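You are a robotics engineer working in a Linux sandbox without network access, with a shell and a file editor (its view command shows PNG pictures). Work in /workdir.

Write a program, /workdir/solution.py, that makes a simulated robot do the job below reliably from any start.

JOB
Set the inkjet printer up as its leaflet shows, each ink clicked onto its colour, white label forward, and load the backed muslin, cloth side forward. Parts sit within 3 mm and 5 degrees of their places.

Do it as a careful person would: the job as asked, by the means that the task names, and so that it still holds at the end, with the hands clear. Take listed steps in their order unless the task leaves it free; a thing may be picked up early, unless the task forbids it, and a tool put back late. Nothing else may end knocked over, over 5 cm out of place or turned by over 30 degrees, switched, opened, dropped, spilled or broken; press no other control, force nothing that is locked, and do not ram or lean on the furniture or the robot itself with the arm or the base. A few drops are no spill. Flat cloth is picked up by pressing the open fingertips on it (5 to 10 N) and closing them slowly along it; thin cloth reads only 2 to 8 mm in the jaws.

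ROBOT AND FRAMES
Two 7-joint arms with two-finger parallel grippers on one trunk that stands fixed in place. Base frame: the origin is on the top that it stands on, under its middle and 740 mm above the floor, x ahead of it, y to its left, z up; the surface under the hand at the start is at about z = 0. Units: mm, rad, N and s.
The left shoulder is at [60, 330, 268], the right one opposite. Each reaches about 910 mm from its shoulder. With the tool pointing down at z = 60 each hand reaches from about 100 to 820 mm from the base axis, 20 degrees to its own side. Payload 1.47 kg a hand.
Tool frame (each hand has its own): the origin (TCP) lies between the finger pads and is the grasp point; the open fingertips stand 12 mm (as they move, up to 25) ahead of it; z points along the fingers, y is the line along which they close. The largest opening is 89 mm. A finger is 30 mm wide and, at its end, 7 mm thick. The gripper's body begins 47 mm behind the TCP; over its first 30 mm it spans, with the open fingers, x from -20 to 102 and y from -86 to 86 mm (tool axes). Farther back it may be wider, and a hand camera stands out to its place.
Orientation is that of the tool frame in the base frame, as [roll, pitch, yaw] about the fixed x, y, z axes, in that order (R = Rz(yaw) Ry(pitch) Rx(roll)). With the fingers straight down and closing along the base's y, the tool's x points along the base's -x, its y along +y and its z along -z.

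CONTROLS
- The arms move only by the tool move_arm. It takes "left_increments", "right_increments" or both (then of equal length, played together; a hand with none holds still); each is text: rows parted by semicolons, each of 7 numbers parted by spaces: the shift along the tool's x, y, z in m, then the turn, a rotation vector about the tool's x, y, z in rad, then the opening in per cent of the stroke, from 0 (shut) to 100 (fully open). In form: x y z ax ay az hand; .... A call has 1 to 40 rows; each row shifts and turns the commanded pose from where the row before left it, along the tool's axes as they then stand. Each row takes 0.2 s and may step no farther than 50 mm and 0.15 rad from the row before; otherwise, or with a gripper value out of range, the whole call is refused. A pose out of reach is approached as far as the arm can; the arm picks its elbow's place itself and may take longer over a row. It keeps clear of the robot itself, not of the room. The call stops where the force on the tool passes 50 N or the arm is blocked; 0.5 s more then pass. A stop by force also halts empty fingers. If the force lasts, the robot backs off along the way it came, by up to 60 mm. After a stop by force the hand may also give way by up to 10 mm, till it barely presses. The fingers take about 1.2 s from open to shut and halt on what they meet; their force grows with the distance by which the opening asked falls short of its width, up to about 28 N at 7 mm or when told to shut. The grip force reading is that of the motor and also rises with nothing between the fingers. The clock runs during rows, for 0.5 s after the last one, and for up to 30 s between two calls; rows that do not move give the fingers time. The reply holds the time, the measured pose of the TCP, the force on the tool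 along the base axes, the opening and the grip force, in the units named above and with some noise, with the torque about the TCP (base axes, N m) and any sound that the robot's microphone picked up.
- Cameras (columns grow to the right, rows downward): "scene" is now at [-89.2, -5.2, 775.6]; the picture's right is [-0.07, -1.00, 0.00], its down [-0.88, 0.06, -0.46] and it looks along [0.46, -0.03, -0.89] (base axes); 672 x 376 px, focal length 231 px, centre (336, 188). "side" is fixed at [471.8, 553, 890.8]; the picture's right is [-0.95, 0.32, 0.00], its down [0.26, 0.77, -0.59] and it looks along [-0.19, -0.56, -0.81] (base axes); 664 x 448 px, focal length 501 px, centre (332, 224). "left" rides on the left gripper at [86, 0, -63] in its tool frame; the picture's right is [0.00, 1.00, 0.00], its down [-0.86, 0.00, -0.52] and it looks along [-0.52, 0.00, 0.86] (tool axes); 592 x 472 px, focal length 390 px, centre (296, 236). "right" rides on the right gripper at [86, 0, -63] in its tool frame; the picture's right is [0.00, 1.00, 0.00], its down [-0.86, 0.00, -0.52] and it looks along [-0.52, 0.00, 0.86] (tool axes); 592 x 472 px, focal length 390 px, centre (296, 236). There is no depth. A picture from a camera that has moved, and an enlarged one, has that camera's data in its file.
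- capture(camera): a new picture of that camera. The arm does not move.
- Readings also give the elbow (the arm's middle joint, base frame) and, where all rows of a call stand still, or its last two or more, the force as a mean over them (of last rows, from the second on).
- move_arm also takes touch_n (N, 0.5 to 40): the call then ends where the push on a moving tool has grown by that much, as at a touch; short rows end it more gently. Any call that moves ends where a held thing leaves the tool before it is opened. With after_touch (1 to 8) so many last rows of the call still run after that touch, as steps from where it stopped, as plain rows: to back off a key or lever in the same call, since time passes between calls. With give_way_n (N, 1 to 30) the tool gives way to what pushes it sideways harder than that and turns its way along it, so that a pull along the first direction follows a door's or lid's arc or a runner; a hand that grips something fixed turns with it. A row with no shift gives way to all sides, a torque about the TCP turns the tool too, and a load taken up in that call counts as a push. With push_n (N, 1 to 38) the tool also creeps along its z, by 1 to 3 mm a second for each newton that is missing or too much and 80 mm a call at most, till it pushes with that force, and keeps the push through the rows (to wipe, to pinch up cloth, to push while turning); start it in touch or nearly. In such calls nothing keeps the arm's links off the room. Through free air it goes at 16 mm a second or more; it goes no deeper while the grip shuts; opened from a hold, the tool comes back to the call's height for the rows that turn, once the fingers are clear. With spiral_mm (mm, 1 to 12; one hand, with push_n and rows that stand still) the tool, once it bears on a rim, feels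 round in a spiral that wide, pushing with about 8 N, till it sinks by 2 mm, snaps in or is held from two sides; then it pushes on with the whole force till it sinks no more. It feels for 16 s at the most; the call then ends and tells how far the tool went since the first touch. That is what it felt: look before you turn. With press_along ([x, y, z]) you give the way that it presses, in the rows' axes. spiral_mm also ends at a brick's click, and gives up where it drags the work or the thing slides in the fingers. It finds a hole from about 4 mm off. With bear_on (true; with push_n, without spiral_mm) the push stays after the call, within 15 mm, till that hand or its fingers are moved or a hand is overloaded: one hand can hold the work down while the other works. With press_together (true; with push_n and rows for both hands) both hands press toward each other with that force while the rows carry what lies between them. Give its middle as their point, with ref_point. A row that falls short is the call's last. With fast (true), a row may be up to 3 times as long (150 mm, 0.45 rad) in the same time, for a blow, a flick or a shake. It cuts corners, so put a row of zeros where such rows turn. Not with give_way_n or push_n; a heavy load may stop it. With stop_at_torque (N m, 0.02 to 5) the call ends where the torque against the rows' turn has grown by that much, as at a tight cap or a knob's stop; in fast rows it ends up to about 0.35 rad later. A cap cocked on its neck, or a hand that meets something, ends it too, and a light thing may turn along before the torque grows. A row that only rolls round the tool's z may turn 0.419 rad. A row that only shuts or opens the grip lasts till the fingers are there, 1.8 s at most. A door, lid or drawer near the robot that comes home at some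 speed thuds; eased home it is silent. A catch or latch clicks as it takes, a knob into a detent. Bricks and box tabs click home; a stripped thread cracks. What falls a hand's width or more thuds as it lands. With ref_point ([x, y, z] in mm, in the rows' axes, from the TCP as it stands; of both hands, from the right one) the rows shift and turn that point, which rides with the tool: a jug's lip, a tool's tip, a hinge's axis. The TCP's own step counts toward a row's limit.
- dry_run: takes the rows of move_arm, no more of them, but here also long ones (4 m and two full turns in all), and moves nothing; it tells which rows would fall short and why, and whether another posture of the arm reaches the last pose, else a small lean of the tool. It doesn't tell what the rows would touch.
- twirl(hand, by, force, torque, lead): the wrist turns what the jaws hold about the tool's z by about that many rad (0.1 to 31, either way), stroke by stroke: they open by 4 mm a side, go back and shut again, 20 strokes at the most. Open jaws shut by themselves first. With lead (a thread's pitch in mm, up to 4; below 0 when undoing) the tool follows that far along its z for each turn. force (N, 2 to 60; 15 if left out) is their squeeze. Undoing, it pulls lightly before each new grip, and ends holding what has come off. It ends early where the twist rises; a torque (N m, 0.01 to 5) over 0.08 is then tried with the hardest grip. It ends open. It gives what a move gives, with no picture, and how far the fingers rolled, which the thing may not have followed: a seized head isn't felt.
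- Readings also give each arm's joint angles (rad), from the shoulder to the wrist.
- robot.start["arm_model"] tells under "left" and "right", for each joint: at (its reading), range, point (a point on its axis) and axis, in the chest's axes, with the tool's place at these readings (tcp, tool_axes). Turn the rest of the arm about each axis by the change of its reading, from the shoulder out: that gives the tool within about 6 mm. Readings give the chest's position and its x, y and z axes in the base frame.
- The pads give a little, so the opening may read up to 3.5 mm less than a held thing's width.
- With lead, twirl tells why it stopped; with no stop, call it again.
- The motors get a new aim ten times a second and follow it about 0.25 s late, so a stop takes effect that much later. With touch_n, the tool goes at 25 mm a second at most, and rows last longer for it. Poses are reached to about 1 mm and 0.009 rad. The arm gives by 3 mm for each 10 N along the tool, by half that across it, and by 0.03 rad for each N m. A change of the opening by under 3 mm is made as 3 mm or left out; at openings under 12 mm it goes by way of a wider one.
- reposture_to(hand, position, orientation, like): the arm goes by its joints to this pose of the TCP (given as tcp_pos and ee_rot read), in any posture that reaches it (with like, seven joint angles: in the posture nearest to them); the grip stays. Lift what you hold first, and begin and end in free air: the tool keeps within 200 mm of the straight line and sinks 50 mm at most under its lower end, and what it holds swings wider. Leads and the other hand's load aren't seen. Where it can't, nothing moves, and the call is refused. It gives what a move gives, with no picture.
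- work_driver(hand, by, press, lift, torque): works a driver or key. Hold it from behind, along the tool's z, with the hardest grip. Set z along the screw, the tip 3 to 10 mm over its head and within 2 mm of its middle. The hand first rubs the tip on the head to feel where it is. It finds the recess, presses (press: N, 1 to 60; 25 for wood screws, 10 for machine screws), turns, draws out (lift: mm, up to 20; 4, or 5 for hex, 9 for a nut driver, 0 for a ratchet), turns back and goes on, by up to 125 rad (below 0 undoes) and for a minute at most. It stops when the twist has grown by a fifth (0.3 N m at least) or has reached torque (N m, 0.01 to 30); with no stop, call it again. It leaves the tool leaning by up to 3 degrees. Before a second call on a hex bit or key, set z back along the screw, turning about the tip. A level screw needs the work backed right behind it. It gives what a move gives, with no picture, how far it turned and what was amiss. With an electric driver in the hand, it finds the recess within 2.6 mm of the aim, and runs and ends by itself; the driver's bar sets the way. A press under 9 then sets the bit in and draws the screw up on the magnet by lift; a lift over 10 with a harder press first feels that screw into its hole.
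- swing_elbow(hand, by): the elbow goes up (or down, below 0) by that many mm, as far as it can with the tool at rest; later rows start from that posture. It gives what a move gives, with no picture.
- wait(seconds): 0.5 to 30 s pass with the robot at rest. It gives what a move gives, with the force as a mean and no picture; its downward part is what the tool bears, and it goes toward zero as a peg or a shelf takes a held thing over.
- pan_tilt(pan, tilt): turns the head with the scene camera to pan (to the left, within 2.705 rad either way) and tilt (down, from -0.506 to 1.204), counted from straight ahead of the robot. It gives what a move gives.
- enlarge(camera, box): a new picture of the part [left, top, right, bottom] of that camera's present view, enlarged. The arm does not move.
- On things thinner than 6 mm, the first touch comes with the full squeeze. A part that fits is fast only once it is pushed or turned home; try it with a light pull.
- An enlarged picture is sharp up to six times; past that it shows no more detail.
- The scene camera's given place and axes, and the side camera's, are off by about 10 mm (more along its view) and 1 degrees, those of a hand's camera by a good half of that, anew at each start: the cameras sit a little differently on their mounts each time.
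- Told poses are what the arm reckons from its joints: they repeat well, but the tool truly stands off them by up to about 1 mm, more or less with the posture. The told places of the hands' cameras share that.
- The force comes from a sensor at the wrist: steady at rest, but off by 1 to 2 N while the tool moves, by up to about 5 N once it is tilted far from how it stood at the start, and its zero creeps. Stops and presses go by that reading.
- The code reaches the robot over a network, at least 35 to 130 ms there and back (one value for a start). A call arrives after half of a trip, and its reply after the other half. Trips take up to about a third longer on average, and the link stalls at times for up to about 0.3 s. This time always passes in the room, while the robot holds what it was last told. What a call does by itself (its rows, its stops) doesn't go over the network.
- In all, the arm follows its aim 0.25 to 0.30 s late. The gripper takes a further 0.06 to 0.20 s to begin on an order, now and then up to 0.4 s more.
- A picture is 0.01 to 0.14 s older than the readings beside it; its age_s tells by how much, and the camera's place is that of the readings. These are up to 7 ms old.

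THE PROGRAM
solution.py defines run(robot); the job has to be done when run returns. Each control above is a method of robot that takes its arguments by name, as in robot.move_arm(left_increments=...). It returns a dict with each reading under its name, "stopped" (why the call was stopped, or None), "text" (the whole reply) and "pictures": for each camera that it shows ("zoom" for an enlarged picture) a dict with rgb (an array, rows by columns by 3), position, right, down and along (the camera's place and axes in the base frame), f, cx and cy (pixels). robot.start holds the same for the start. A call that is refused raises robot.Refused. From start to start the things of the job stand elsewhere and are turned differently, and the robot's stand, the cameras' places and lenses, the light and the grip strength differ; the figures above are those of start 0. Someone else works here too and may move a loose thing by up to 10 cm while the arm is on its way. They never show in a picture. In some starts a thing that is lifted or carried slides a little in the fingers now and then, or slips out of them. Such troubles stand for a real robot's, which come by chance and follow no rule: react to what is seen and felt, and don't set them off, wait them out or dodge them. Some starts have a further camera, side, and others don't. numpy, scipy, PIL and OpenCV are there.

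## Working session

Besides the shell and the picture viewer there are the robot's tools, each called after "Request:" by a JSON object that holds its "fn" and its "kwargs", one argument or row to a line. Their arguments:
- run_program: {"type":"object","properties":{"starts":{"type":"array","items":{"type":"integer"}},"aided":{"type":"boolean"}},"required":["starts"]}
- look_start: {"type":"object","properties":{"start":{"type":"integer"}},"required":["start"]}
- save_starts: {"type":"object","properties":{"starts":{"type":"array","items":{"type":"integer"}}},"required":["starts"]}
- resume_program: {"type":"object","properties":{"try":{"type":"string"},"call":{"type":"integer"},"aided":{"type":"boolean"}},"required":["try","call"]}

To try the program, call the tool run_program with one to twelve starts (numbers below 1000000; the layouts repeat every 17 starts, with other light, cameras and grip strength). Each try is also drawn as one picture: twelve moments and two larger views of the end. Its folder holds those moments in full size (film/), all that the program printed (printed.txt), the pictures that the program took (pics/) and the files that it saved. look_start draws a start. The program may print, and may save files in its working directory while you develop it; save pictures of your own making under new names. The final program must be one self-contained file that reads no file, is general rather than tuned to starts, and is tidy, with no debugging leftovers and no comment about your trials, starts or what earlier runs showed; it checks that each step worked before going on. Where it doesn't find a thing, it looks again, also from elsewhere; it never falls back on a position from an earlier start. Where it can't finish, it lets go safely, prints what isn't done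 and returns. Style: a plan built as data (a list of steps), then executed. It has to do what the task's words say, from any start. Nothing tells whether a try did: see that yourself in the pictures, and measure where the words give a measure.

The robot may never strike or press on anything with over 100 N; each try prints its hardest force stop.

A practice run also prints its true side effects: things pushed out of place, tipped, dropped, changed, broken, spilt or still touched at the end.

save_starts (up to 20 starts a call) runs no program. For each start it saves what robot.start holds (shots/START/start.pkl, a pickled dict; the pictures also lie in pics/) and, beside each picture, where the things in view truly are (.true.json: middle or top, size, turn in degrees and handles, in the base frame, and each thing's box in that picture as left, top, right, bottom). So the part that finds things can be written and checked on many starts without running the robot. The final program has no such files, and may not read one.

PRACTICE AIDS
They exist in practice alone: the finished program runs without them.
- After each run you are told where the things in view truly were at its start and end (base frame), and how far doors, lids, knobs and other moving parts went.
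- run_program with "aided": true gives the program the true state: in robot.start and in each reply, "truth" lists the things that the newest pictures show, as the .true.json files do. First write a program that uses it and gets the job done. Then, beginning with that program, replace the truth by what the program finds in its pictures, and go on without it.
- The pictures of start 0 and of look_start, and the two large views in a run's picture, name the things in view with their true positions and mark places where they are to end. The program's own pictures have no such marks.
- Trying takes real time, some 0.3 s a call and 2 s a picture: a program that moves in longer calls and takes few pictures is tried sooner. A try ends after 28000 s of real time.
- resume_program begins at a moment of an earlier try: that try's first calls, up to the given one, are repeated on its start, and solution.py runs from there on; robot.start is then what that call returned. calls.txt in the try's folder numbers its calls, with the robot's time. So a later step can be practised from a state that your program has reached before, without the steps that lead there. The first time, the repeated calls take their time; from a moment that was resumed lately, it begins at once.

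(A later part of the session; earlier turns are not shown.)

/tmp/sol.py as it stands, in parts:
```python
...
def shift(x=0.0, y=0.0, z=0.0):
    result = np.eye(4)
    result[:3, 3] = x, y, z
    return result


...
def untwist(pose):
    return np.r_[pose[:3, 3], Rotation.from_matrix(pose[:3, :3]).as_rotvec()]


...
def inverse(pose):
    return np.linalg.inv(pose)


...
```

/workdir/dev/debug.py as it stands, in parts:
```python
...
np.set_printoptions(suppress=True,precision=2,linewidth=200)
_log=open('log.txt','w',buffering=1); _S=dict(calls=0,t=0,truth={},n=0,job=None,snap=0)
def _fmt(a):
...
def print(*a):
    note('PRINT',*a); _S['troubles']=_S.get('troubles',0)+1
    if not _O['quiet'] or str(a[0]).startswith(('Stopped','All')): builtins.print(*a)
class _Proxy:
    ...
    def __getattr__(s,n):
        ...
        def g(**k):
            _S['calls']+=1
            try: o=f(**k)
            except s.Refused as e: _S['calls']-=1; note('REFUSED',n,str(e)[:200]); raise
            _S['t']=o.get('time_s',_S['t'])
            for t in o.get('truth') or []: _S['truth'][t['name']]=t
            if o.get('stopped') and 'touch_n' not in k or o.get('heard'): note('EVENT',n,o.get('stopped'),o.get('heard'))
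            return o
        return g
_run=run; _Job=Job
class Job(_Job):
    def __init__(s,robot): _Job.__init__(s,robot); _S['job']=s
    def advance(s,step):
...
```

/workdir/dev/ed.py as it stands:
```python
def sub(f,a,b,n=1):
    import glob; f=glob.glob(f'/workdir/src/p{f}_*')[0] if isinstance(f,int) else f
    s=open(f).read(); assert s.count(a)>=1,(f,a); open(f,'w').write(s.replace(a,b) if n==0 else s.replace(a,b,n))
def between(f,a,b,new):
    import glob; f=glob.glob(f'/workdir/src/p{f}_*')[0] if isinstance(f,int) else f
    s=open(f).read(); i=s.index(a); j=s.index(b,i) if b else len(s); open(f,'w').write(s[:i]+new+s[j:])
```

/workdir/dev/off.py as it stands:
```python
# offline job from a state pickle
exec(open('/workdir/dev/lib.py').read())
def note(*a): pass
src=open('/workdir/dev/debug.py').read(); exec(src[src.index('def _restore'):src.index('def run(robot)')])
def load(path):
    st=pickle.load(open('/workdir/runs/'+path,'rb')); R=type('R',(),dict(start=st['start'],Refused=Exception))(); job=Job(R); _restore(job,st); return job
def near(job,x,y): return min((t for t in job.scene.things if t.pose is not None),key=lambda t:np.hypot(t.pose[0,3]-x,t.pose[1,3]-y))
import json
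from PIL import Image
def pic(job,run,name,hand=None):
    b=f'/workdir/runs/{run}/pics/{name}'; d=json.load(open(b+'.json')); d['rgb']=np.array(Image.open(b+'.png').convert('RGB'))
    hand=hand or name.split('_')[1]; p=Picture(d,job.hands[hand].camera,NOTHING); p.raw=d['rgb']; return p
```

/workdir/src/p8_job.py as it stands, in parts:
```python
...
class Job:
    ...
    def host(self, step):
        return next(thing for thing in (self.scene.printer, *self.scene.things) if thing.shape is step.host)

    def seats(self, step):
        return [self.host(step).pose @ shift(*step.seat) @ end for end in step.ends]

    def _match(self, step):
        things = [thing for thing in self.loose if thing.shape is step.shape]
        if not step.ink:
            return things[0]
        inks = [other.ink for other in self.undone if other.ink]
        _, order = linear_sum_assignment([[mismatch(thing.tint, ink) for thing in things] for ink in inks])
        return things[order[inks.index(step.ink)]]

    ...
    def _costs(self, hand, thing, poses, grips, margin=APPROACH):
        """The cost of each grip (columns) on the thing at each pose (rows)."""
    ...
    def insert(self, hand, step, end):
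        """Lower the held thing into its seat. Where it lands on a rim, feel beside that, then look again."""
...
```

```bash
cd /workdir; for s in 17 18 19 21 22 24; do echo == $s; grep "PRINT\|CRASH\|END\|LIMIT" runs/024_start$s/log.txt | cut -c1-130; done
```

```text
== 17
455 670s PRINT black ink: the left hand fell short: None
493 728s PRINT grey ink: the left hand fell short: None
578 840s PRINT grey ink: the left hand fell short: None
717 1024s PRINT blue ink: the ink cartridge slipped out of the fingers
803 1140s PRINT blue ink: the ink cartridge slipped out of the fingers
1201 1665s PRINT blue ink: the ink cartridge slipped out of the fingers
1203 1668s PRINT Stopped: the blue ink could not be put in its seat
1203 1668s PRINT Not done: blue ink, pink ink, yellow ink, red ink, cover, sheet support, muslin sheet
1203 1668s END cpu 133.25
== 18
379 565s PRINT black ink: the right hand fell short: None
424 627s PRINT black ink: the right hand fell short: None
473 693s PRINT black ink: the right hand fell short: None
518 755s PRINT black ink: the right hand fell short: None
567 822s PRINT black ink: the right hand fell short: None
616 888s PRINT black ink: the right hand fell short: None
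665 954s PRINT black ink: the right hand fell short: None
714 1021s PRINT black ink: the right hand fell short: None
763 1086s PRINT black ink: the right hand fell short: None
812 1152s PRINT black ink: the right hand fell short: None
832 1180s DEV LIMIT
832 1180s END cpu 104.64
== 19
481 684s PRINT black ink: the left hand fell short: None
737 1046s PRINT blue ink: the left hand fell short: None
829 1171s PRINT pink ink: the right hand fell short: None
1049 1475s PRINT red ink: the ink cartridge slipped out of the fingers
1436 1998s PRINT All steps are done.
1436 1998s END cpu 136.51
== 21
351 524s PRINT black ink: the fingers missed the ink cartridge
528 773s PRINT black ink: the left hand fell short: None
1156 1664s PRINT yellow ink: the right hand fell short: None
1741 2440s PRINT Stopped: the red ink could not be put in its seat
1743 2443s PRINT Not done: red ink, cover, sheet support, muslin sheet
1743 2443s END cpu 164.46
== 22
550 766s PRINT black ink: the black ink does not go into its seat
1137 1505s PRINT pink ink: the pink ink does not go into its seat
1224 1621s PRINT pink ink: the left hand fell short: None
1507 2026s PRINT red ink: the left hand fell short: None
1682 2274s PRINT grey ink: the left hand fell short: None
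1885 2562s PRINT All steps are done.
1885 2562s END cpu 161.22
== 24
455 661s PRINT black ink: the left hand fell short: None
880 1219s PRINT grey ink: the ink cartridge slipped out of the fingers
1054 1443s PRINT Stopped: the grey ink could not be put in its seat
1056 1446s PRINT Not done: grey ink, blue ink, pink ink, yellow ink, red ink, cover, sheet support, muslin sheet
1056 1446s END cpu 127.78
```

```bash
cd /workdir; grep -B14 -m1 "fell short" runs/024_start18/log.txt | cut -c1-170; echo; grep -B8 -m1 "fell short" runs/024_start17/log.txt | cut -c1-170; grep -h "wedge" runs/024_*/log.txt | cut -d' ' -f3-8 | sed 's/wedge //' | tr '\n' ';' | cut -c1-2500
```

```text
331 495s insert (2, 0) 11.09 [1.4 0.5 11.4|0.3 0.3 -0.0] [-0.1, 2.3, 0.2]
336 502s insert (1, -1) 4.79 [0.5 -0.5 5.1|0.2 -0.2 0.2] [0.7, 0.8, -1.8]
338 503s host printer (278.7,165.3,0.0|-90/0) 0.51 o52 [0.0 -0.1 0.0|-0.0 -0.0 -0.1] ~inkjet[ -1.34 -0.74 -48. ]
338 503s hold print head (241.7,198.9,67.2|-91/0) 0.66 o53 [-0.4 -0.0 -0.2|0.0 -0.0 -0.0] ~print [-0.28 -0.13 1.2 ]
343 512s insert (0, 0) 0.79 [-0.0 -0.1 1.1|0.0 0.1 -0.1] [0.8, 0.4, 1.5]
346 516s STATE print head
352 527s view print head (242.2,200.5,49.0|-90/0) 0.89 o54 ~print [-0.78 -0.47 0.96]
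355 532s view print head (242.2,200.6,48.8|-90/0) 0.89 o55 ~print [-0.82 -0.45 0.84]
355 532s marks [ 1.21 -0.46]
355 532s inspected print head (242.2,200.6,48.8|-90/0) 0.89 ~print [-0.82 -0.45 0.84]
355 532s advance print head None 0.71 0.84 0.18
355 532s STATE black ink
355 532s advance black ink [0.19 0.19 0.19] 311.91 -36.84 1.25
365 545s hover ink cartridge (303.7,-59.8,26.0|-89/0) 0.84 o56 right [-0. 0. -1.] ~black [-0.27 -0.81 -0. ]
379 565s PRINT black ink: the right hand fell short: None

436 640s host printer (306.6,-22.8,-0.0|2/0) 0.64 o65 [0.2 -0.1 0.0|-0.0 0.0 -0.0] ~inkjet[ 1.63 1.19 -48. ]
436 640s host print head (273.2,-60.0,48.0|2/0) 0.80 o66 [0.3 0.0 0.0|0.0 -0.0 0.0] ~print [ 1.23 0.99 -0. ]
436 640s hold ink cartridge (227.9,-61.0,84.8|2/0) 0.60 o67 [-0.1 0.9 -1.0|0.4 -0.0 -0.0] ~black [ 0.88 1. -0.15]
441 647s insert (0, 0) 1.16 [0.0 0.4 12.2|-0.1 0.1 0.1] [-0.9, 0.5, 1.3]
442 651s wedge -7.34 [-3.6, 3.6, 12.8] None
452 666s top 4.37 [-0.7, 0.6, -0.8]
453 668s EVENT move_arm None snap
453 668s push 0.07 [-1.7, 2.0, 33.2]
455 670s PRINT black ink: the left hand fell short: None
-7.34 [-3.6, 3.6, 12.8] None;-1.26 [-3.7, 8.7, 19.5] None;-7.02 [-3.5, 4.6, 16.7] None;-1.53 [-1.7, -4.2, 15.7] None;-3.23 [-4.0, 4.4, 23.8] None;-1.63 [-5.7, -7.0, 23.3] None;-2.24 [-2.0, -3.5, 16.0] None;-2.33 [-2.4, 5.6, 19.8] None;-6.60 [-2.9, 4.9, 15.9] None;-3.34 [-4.7, 3.6, 19.5] None;-3.15 [-4.5, 6.3, 22.4] None;-1.51 [-5.6, 3.0, 21.3] None;-2.60 [-4.9, -8.7, 22.4] None;-0.95 [-7.1, 1.7, 25.4] None;-3.89 [-3.5, 1.7, 17.3] None;-5.52 [-2.8, 4.8, 16.8] None;-2.42 [-6.7, 7.9, 27.2] None;-3.07 [-5.1, 10.2, 27.4] None;-3.07 [-4.4, 6.2, 25.9] None;-4.10 [-6.1, 6.5, 22.8] None;-4.37 [-6.9, 2.9, 15.4] None;
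```

```bash
cd /workdir; cat > /tmp/e.py <<'EOF'
import sys; sys.path.insert(0,'dev')
from ed import *
f='dev/debug.py'
sub(f,"            _S['t']=o.get('time_s',_S['t'])\n","""            _S['t']=o.get('time_s',_S['t'])
            h=k.get('hand') or next((x for x in HANDS if x+'_increments' in k),None)
            if h and h+'_tcp_pos' in o:
                rows=np.array([[float(v) for v in q.split()] for q in k[h+'_increments'].split(';')]) if h+'_increments' in k else None
                what=f"{len(rows)}r {(rows[:,:3].sum(0)*1000).round(1)} {rows[:,3:6].sum(0).round(2)} g{rows[-1,6]:.0f}" if rows is not None else np.round(k.get('position',0),1)
                _moves.write(' '.join(f"{_S['calls']} {n[:4]} {h[0]} {what} {[(a,b) for a,b in k.items() if a.endswith('_n')] or ''} -> {o[h+'_tcp_pos']} {o[h+'_ee_rot']} F{o[h+'_contact_force']} gap{o[h+'_finger_gap']} q{np.round(o[h+'_joint angles'],2)} {str(o.get('stopped') or '')[:60]}".split())+'\\n')
""")
sub(f,"_log=open(","_moves=open('moves.txt','w',buffering=1); _log=open(")
EOF
python3 /tmp/e.py; cat > dev/sum.sh <<'EOF'
# usage: sum.sh dir pattern-start n
grep -v " view \|marks\|inspected\|STATE\| host \| second " $1/log.txt | sed -n "/$2/,\$p" | sed 's/ink cartridge/ink/; s/  */ /g; s/EVENT move_arm//; s/the commanded pose is now the measured one//; s/ [0-9]*s / /; s/\[\([^]]*\)\] \[[-0-9., ]*\]$/[\1]/' | cut -c1-${4:-120} | head -$3
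EOF
sh dev/sum.sh runs/024_start24 "advance grey" 60
```

```text
485 advance grey ink None 473.51 -55.00 96.89
495 hover ink (77.4,-184.1,7.0|57/90) 0.80 o72 right [-0.29 -0.41 -0.87] ~grey i[ 0.4 -1.14 -0.02]
511 hold ink (170.4,-115.6,77.7|121/90) 0.67 o73 [-0.2 0.1 -0.8|-0.0 0.0 0.3] ~grey i[ 0.41 -0.57 -0.28]
517 down ink (170.4,-115.4,7.3|166/90) 0.32 ~grey i[ 0.38 -0.36 0.35]
527 advance grey ink [0.69 0.68 0.68] 363.33 -55.00 134.99
536 hover ink (170.9,-115.6,7.0|-44/90) 0.85 o76 right [ 0.25 -0.43 -0.87] ~grey i[ 0.88 -0.55 0.01]
552 hold ink (306.7,-55.8,96.8|-0/0) 0.79 o77 [1.4 -0.2 0.9|0.0 -0.2 0.0] ~grey i[ 1.72 0.23 -0.19]
558 down ink (305.5,-55.0,26.2|0/0) 0.12 ~grey i[1.45 0.04 0.21]
569 advance grey ink [0.66 0.66 0.69] 252.15 -36.00 174.87
577 hover ink (304.8,-55.3,26.0|0/0) 0.84 o80 right [-0. -0. -1.] ~grey i[ 0.85 -0.26 0. ]
593 hold ink (305.9,-55.4,97.6|60/0) 0.70 o81 [0.2 -0.7 0.6|-0.4 0.0 0.0] ~grey i[0.94 0.64 0.61]
599 down ink (305.9,-54.8,26.5|60/0) 0.51 ~grey i[0.94 0.24 0.51]
609 advance grey ink [0.64 0.66 0.69] 252.61 -36.00 126.27
613 hover ink (305.2,-55.8,26.0|59/0) 0.78 o84 right [-0. -0. -1.] ~grey i[ 0.16 -0.81 0. ]
629 hold ink (306.7,-54.4,96.7|0/0) 0.70 o85 [0.9 0.4 0.5|0.0 0.0 0.0] ~grey i[ 0.71 -0.42 0.7 ]
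635 down ink (305.8,-55.3,26.5|0/0) 0.50 ~grey i[ 0.85 -0.32 0.51]
648 advance grey ink [0.64 0.66 0.69] 252.23 -36.00 174.57
656 hover ink (305.2,-55.6,26.0|0/0) 0.83 o89 right [-0. 0. -1.] ~grey i[ 0.16 -0.63 0.01]
672 hold ink (305.4,-55.6,95.9|60/1) 0.72 o90 [0.2 -0.1 0.4|-0.3 0.0 0.0] ~grey i[ 1.36 0.36 -0.09]
678 down ink (304.9,-54.4,26.4|60/0) 0.42 ~grey i[ 0.92 -0.45 0.42]
688 advance grey ink [0.65 0.67 0.72] 252.17 -36.00 126.19
696 hover ink (304.5,-54.9,26.0|59/0) 0.80 o93 right [-0. -0. -1.] ~grey i[0.51 0.08 0.01]
712 hold ink (305.9,-55.7,97.1|0/0) 0.73 o94 [0.9 0.1 0.5|0.1 0.0 0.0] ~grey i[ 0.93 -0.69 0.14]
718 down ink (305.3,-54.5,26.5|-0/0) 0.54 ~grey i[ 0.34 -0.5 0.54]
731 advance grey ink [0.64 0.65 0.68] 251.59 -36.00 173.98
739 hover ink (305.2,-54.9,26.0|-0/0) 0.84 o98 right [ 0. 0. -1.] ~grey i[ 0.15 -0.9 0.01]
755 hold ink (304.5,-54.4,96.3|60/0) 0.64 o99 [-0.0 0.0 0.4|-0.2 0.0 0.1] ~grey i[0.52 0.64 0.33]
761 down ink (304.6,-54.6,26.2|60/0) 0.23 ~grey i[0.64 0.43 0.23]
771 advance grey ink [0.64 0.66 0.69] 252.74 -36.00 126.25
779 hover ink (304.1,-55.6,26.0|59/0) 0.81 o102 right [ 0. -0. -1.] ~grey i[ 0.07 -0.59 0. ]
795 hold ink (306.0,-54.3,97.3|-0/0) 0.70 o103 [0.8 0.6 0.8|0.0 0.0 0.0] ~grey i[ 1.01 -0.29 0.28]
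801 down ink (305.1,-55.0,26.5|-0/0) 0.48 ~grey i[0.11 0.04 0.48]
811 advance grey ink [0.65 0.66 0.69] 252.13 -36.00 174.12
819 hover ink (305.5,-55.7,26.0|-0/0) 0.82 o106 right [-0. 0. -1.] ~grey i[ 0.46 -0.73 0.01]
835 hold ink (304.4,-54.8,95.9|60/0) 0.61 o107 [0.1 0.4 0.8|-0.4 0.0 0.1] ~grey i[0.35 0.23 0.94]
841 down ink (305.6,-55.0,26.8|60/0) 0.84 ~grey i[ 0.64 -0. 0.84]
851 advance grey ink [0.64 0.66 0.69] 252.89 -36.00 126.35
859 hover ink (305.2,-56.2,26.0|59/0) 0.81 o110 right [ 0.01 0. -1. ] ~grey i[ 0.21 -0.21 0.01]
875 hold ink (306.1,-54.4,96.9|0/0) 0.70 o111 [0.8 0.5 0.5|0.0 0.0 0.0] ~grey i[ 1.09 -0.36 0.9 ]
880 PRINT grey ink: the ink slipped out of the fingers
892 spotted ink (305.5,-55.0,26.0|0/0) 0.85 ~grey i[ 0.52 -1. 0. ]
898 advance grey ink [0.67 0.66 0.7 ] 251.51 -36.00 174.67
906 hover ink (305.8,-54.9,26.0|0/0) 0.84 o114 right [-0. -0. -1.] ~grey i[ 0.8 -0.91 0.01]
922 hold ink (305.9,-55.0,95.5|60/0) 0.65 o115 [0.1 -0.4 0.1|-0.4 0.0 0.0] ~grey i[0.9 0.01 0.5 ]
928 down ink (305.2,-54.4,26.3|60/0) 0.30 ~grey i[0.18 0.64 0.3 ]
938 advance grey ink [0.64 0.66 0.69] 252.53 -36.00 125.98
946 hover ink (304.9,-55.4,26.0|59/0) 0.82 o118 right [-0. 0. -1.] ~grey i[ 0.9 -0.39 0. ]
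962 hold ink (305.7,-54.6,96.1|0/0) 0.71 o119 [0.7 0.4 0.5|0.3 0.0 0.0] ~grey i[ 0.69 -0.6 0.11]
968 down ink (304.9,-54.7,26.6|-0/0) 0.60 ~grey i[ 0.89 -0.72 0.6 ]
978 advance grey ink [0.65 0.66 0.69] 252.06 -36.00 174.17
986 hover ink (304.8,-55.1,26.0|-0/0) 0.85 o122 right [ 0. 0. -1.] ~grey i[ 0.77 -1.13 0.01]
1002 hold ink (304.7,-54.7,97.2|60/1) 0.66 o123 [0.3 0.3 0.3|-0.5 0.0 0.1] ~grey i[0.73 0.33 0.18]
1008 down ink (304.5,-55.0,26.3|60/0) 0.28 ~grey i[ 0.51 -0.01 0.28]
1021 advance grey ink [0.65 0.67 0.7 ] 253.51 -36.00 125.64
1029 hover ink (304.4,-56.3,26.0|60/0) 0.78 o127 right [-0. 0. -1.] ~grey i[ 0.39 -0.33 0.01]
1045 hold ink (305.8,-54.6,96.6|0/0) 0.71 o128 [0.9 0.3 0.4|-0.1 0.0 0.0] ~grey i[ 0.83 -0.61 0.58]
1051 down ink (304.5,-54.3,26.4|0/0) 0.38 ~grey i[ 0.5 -0.31 0.38]
1054 PRINT Stopped: the grey ink could not be put in its seat
1056 PRINT Not done: grey ink, blue ink, pink ink, yellow ink, red ink, cover, sheet support, muslin sheet
1056 END cpu 127.78
```

```bash
cd /workdir; sh dev/sum.sh runs/024_start21 "advance red" 44
```

```text
1187 advance red ink [0.86 0.31 0.22] 350.40 -49.00 145.17
1195 hover ink (232.4,-394.7,13.0|-71/90) 0.84 o143 right [ 0.64 0.58 -0.5 ] ~red in[-0.6 0.33 0.01]
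1204 REFUSED reposture_to it found no way there; nothing moved
1204 refused swing [-1.44, -0.32, -0.07, 3.01, 0.75, 1.34, -2.78] [0.01, -0.02, -0.0, 2.41, 0.01, 1.27, 0.01] [ 221.2 -4
1212 hold ink (320.0,-325.1,95.4|0/1) 0.71 o144 [0.2 0.4 -0.4|-0.0 -1.2 -0.0] ~red in[-0.01 -0.06 -0.59]
1218 down ink (320.2,-324.9,25.8|-0/0) -0.23 ~red in[ 0.21 0.14 -0.21]
1228 advance red ink [0.86 0.3 0.26] 274.73 -36.00 87.65
1236 hover ink (320.5,-325.0,26.0|0/0) 0.85 o147 right [-0.26 0. -0.97] ~red in[ 0.54 -0.02 -0.01]
1252 hold ink (349.1,-279.7,96.2|-0/1) 0.68 o148 [-0.9 0.6 0.2|0.0 -0.5 0.0] ~red in[0.05 0.29 0.25]
1258 down ink (349.6,-280.6,26.1|0/1) -0.00 ~red in[-0.38 0.35 0.14]
1268 advance red ink [0.84 0.32 0.3 ] 234.75 -36.00 87.61
1276 hover ink (349.9,-280.7,26.0|0/0) 0.86 o151 right [-0. 0. -1.] ~red in[-0.1 0.27 0. ]
1292 hold ink (380.0,-324.2,95.6|-60/1) 0.69 o152 [-1.4 -0.0 -0.0|0.3 0.0 -0.0] ~red in[-0.02 0.82 -0.41]
1298 down ink (379.7,-325.3,26.1|-60/0) 0.09 ~red in[-0.27 0.75 0.1 ]
1308 advance red ink [0.85 0.31 0.26] 285.91 -36.00 27.68
1316 hover ink (380.4,-325.4,26.0|-60/0) 0.82 o155 right [ 0. 0. -1.] ~red in[0.38 0.6 0.01]
1332 hold ink (350.7,-280.1,95.9|60/0) 0.56 o156 [0.6 -0.5 0.0|-0.0 -0.0 0.0] ~red in[-0.29 -0.07 -0.08]
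1338 down ink (349.8,-280.5,26.3|60/0) 0.32 ~red in[-0.16 0.47 0.32]
1348 advance red ink [0.88 0.34 0.29] 234.10 -36.00 147.52
1356 hover ink (350.8,-279.7,26.0|60/0) 0.84 o159 right [-0. -0.01 -1. ] ~red in[0.8 0.3 0.01]
1372 hold ink (379.8,-323.5,95.7|-60/0) 0.58 o160 [-1.1 0.8 -0.2|0.2 0.0 -0.0] ~red in[ 0.75 0.49 -0.34]
1378 down ink (380.6,-324.8,26.0|-60/0) -0.05 ~red in[ 0.55 1.19 -0.04]
1388 advance red ink [0.85 0.31 0.26] 284.80 -36.00 27.72
1396 hover ink (380.5,-324.4,26.0|-60/0) 0.83 o163 right [-0. 0. -1.] ~red in[0.5 0.61 0.01]
1412 hold ink (350.3,-280.4,97.1|60/0) 0.74 o164 [0.4 -1.0 0.2|0.1 -0.0 -0.0] ~red in[0.27 0.6 0.13]
1418 down ink (350.5,-280.8,26.4|60/0) 0.44 ~red in[0.53 0.23 0.44]
1428 advance red ink [0.88 0.34 0.29] 234.27 -36.00 147.60
1436 hover ink (350.4,-280.2,26.0|60/0) 0.85 o167 right [-0.01 0. -1. ] ~red in[0.41 0.83 0. ]
1452 hold ink (380.2,-323.7,96.9|-60/0) 0.69 o168 [-1.0 0.9 0.3|0.1 -0.0 -0.0] ~red in[ 0.25 1.32 -0.15]
1458 down ink (380.8,-325.2,26.2|-60/0) 0.15 ~red in[-0.21 0.79 0.15]
1468 advance red ink [0.86 0.31 0.27] 285.81 -36.00 27.80
1476 hover ink (380.6,-325.4,26.0|-59/0) 0.81 o171 right [ 0. -0. -1.] ~red in[0.63 0.62 0.01]
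1492 hold ink (350.6,-279.4,96.2|60/0) 0.65 o172 [0.7 -0.6 0.1|-0.2 -0.0 -0.0] ~red in[-0.36 0.64 0.24]
1498 down ink (350.4,-280.0,26.0|60/0) 0.04 ~red in[0.43 0.03 0.05]
1508 advance red ink [0.88 0.34 0.29] 234.00 -36.00 147.56
1516 hover ink (350.7,-279.8,26.0|60/0) 0.85 o175 right [ 0.01 -0.01 -1. ] ~red in[-0.26 0.22 0.01]
1532 hold ink (379.9,-324.0,96.2|-60/1) 0.68 o176 [-1.1 0.4 0.3|0.2 0.0 -0.0] ~red in[-0.05 1.03 0.19]
1538 down ink (381.0,-324.7,26.1|-60/0) 0.09 ~red in[0.03 1.28 0.1 ]
1548 advance red ink [0.85 0.31 0.26] 285.22 -36.00 27.54
1556 hover ink (380.9,-324.4,26.0|-60/0) 0.83 o179 right [ 0. -0. -1.] ~red in[-0.06 0.57 0.01]
1572 hold ink (350.6,-279.6,95.7|60/0) 0.76 o180 [0.6 -0.3 -0.2|-0.2 -0.0 -0.0] ~red in[ 0.59 0.37 -0.34]
1578 down ink (349.8,-280.2,25.7|60/0) -0.34 ~red in[-0.22 0.8 -0.34]
1588 advance red ink [0.88 0.34 0.29] 234.31 -36.00 147.38
1596 hover ink (349.8,-280.3,26.0|60/0) 0.85 o183 right [ 0. -0.01 -1. ] ~red in[-0.16 0.65 0. ]
```

```bash
cd /workdir; cat > /tmp/t.py <<'EOF'
exec(open('/workdir/dev/off.py').read())
for path,name in (('024_start24/state'+sys.argv[1],'grey ink'),('024_start21/state'+sys.argv[2],'red ink'),('024_start17/state'+sys.argv[3],'blue ink')):
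    job=load(path+'.pkl'); step=[s for s in PLAN if s.name==name][0]; t=job._match(step)
    H=job.host(step).pose
    print(path,[(untwist(inverse(H)@x.pose)[:3].round(1).tolist()) for x in job.scene.things if x.seat is not None and x.shape is CARTRIDGE], untwist(inverse(job.scene.printer.pose)@H)[:3])
    goals=[shift(z=step.drop)@s for s in job.seats(step)]
    for h in job.hands.values(): print(h.name,job._costs(h,t,goals,t.shape.seating_grips,RELEASE),job._costs(h,t,[t.pose],t.shape.seating_grips))
EOF
for s in 24 21 17; do ls runs/024_start$s/state* | sed 's/.*state//; s/.pkl//' | sort -n | tail -3 | tr '\n' ' '; echo; done; python3 /tmp/t.py $(for s in 24 21 17; do ls runs/024_start$s/state* | sed 's/.*state//; s/.pkl//' | sort -n | tail -1; done); sh dev/sum.sh runs/024_start17 "advance blue" 30
```

```text
931 971 1011 
1621 1661 1701 
1085 1127 1175 
024_start24/state1011 [[-44.3, -0.5, 16.3]] [-34.66 -35.65  48.  ]
right [[inf inf]] [[0. 0.]]
left [[inf inf]] [[0. 0.]]
024_start21/state1701 [[8.9, -0.2, 14.0], [28.0, -0.5, 16.0], [-26.9, -0.2, 14.0], [-8.9, -0.2, 14.0], [-44.5, 0.2, 14.0]] [-35.22 -35.85  48.  ]
right [[inf inf]] [[0. 0.]]
left [[inf inf]] [[inf inf]]
024_start17/state1175 [[-28.6, 1.2, 16.5], [-44.7, 0.1, 14.0]] [-34.99 -36.04  48.  ]
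right [[inf inf]] [[1.32 0.06]]
left [[inf inf]] [[0. 0.]]
608 advance blue ink [0.21 0.65 0.93] 222.83 -49.00 109.02
616 hover ink (290.9,-281.4,13.0|-16/90) 0.85 o83 right [-0.24 0.08 -0.97] ~blue i[-0.14 0.65 0.03]
632 hold ink (365.0,-278.7,82.3|-136/90) 0.57 o84 [-0.1 -0.8 -0.6|-0.0 -0.0 0.5] ~blue i[-0.04 1.27 -0.66]
638 down ink (365.1,-280.1,13.4|-162/90) 0.37 ~blue i[ 0.11 0.87 -0.64]
648 advance blue ink [0.33 0.67 0.91] 241.85 -49.00 137.56
656 hover ink (365.7,-279.9,13.0|150/90) 0.69 o87 right [-0.44 0.75 -0.5 ] ~blue i[0.73 1.1 0.02]
672 hold ink (364.9,-324.7,96.7|60/2) 0.64 o88 [0.3 0.3 0.3|0.0 -1.4 0.0] ~blue i[-0.09 0.3 -0.29]
678 down ink (365.2,-324.7,25.9|60/0) -0.11 ~blue i[ 0.25 0.31 -0.12]
688 advance blue ink [0.22 0.67 0.93] 282.31 -36.00 58.11
696 hover ink (365.5,-323.8,26.0|60/0) 0.71 o91 right [ 0. -0. -1.] ~blue i[0.52 1.19 0.01]
712 hold ink (364.5,-249.2,95.9|-30/0) 0.57 o92 [-0.9 0.3 -0.1|-0.1 0.0 0.0] ~blue i[ 0.54 1.77 -0.06]
717 PRINT blue ink: the ink slipped out of the fingers
729 spotted ink (365.9,-249.4,26.0|-30/0) 0.85 ~blue i[0.9 1.56 0. ]
735 advance blue ink [0.29 0.68 0.93] 215.11 -36.00 31.50
743 hover ink (365.6,-249.6,26.0|-30/0) 0.77 o95 right [-0. -0. -1.] ~blue i[0.59 1.42 0.01]
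761 hold ink (155.5,-608.3,89.0|60/0) 0.54 o96 [0.8 0.3 -0.3|0.3 -0.0 0.0] ~blue i[-0.5 0.75 -0.98]
767 down ink (154.9,-609.4,19.8|60/0) -0.19 ~blue i[-1.07 0.58 -0.19]
781 advance blue ink [0.2 0.67 0.97] 559.08 -42.00 58.29
787 hover ink (155.8,-609.0,20.0|60/0) 0.76 o99 right [-0. -0. -1.] ~blue i[-0.17 0.02 0.01]
803 PRINT blue ink: the ink slipped out of the fingers
804 EVENT reposture_to stopped (right hand): the held thing left the tool;  None
816 spotted ink (346.9,-249.3,26.0|-90/0) 0.79 ~blue i[ 0.87 1.75 -0. ]
822 advance blue ink [0.18 0.63 0.88] 206.15 -36.00 91.80
830 hover ink (346.7,-249.3,26.0|-90/0) 0.70 o102 right [ 0. 0. -1.] ~blue i[0.69 1.69 0. ]
848 hold ink (155.2,-609.3,90.2|-120/1) 0.63 o103 [-0.7 -0.1 1.0|-0.9 -0.1 -0.0] ~blue i[0.16 0.74 0.16]
854 down ink (155.4,-609.9,21.2|-120/0) 1.25 ~blue i[0.36 1.14 1.25]
868 advance blue ink [0.2 0.63 0.89] 560.41 -42.00 121.73
878 hover ink (154.8,-610.1,20.0|-120/0) 0.83 o106 right [ 0. 0. -1.] ~blue i[-0.22 0.93 0.01]
896 hold ink (351.0,-249.8,97.3|-90/0) 0.65 o107 [-0.6 0.3 0.7|-0.7 -0.0 -0.0] ~blue i[-0.04 1.21 0.34]
902 down ink (350.0,-250.6,27.0|-90/0) 0.95 ~blue i[-0.03 0.45 0.95]
```

```bash
cd /workdir && ls && ls src dev runs | head -120 && wc -l src/*
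```

```text
dev
pics
runs
shots
solution.py
src
start0
view
dev:
__pycache__
both.sh
build.py
cal.pkl
col.pkl
collect.py
debug.py
ed.py
lay.py
lg.sh
lib.py
m1.pkl
m1.py
m2.pkl
m2.py
m3.pkl
m3.py
m4.py
m5.py
mos.py
o.py
off.py
opts.txt
plan.sh
resume.txt
stub.py
sum.sh
t1.py
t10.py
t11.py
t2.py
t3.py
t4.py
t5.py
t6.py
t7.py
t8.py
t9.py
t_arm.py
t_det.py
t_dim.py
t_plan.py
t_pr.py
t_pr2.py
t_sc.py
t_sh.py
tools.py
x0.py
x1.py

runs:
002_start2
003_start2
004_start2
005_start2
006_start2
007_start2
008_start2
009_start2
010_start22
010_start26
012_start17
012_start19
013_start17
014_start19
014_start20
015_start19
016_start19
017_start17
017_start18
017_start19
017_start20
017_start21
017_start22
017_start23
017_start24
018_start17
018_start18
018_start24
019_start17
020_start17
021_start17
022_start17
023_start17
024_start17
024_start18
024_start19
024_start21
024_start22
024_start24

src:
p1_geometry.py
p2_arm.py
p3_shapes.py
p4_vision.py
p5_scene.py
p6_hand.py
p7_looking.py
p8_job.py
  135 src/p1_geometry.py
  130 src/p2_arm.py
  202 src/p3_shapes.py
  261 src/p4_vision.py
  205 src/p5_scene.py
  288 src/p6_hand.py
  202 src/p7_looking.py
  456 src/p8_job.py
 1879 total
```

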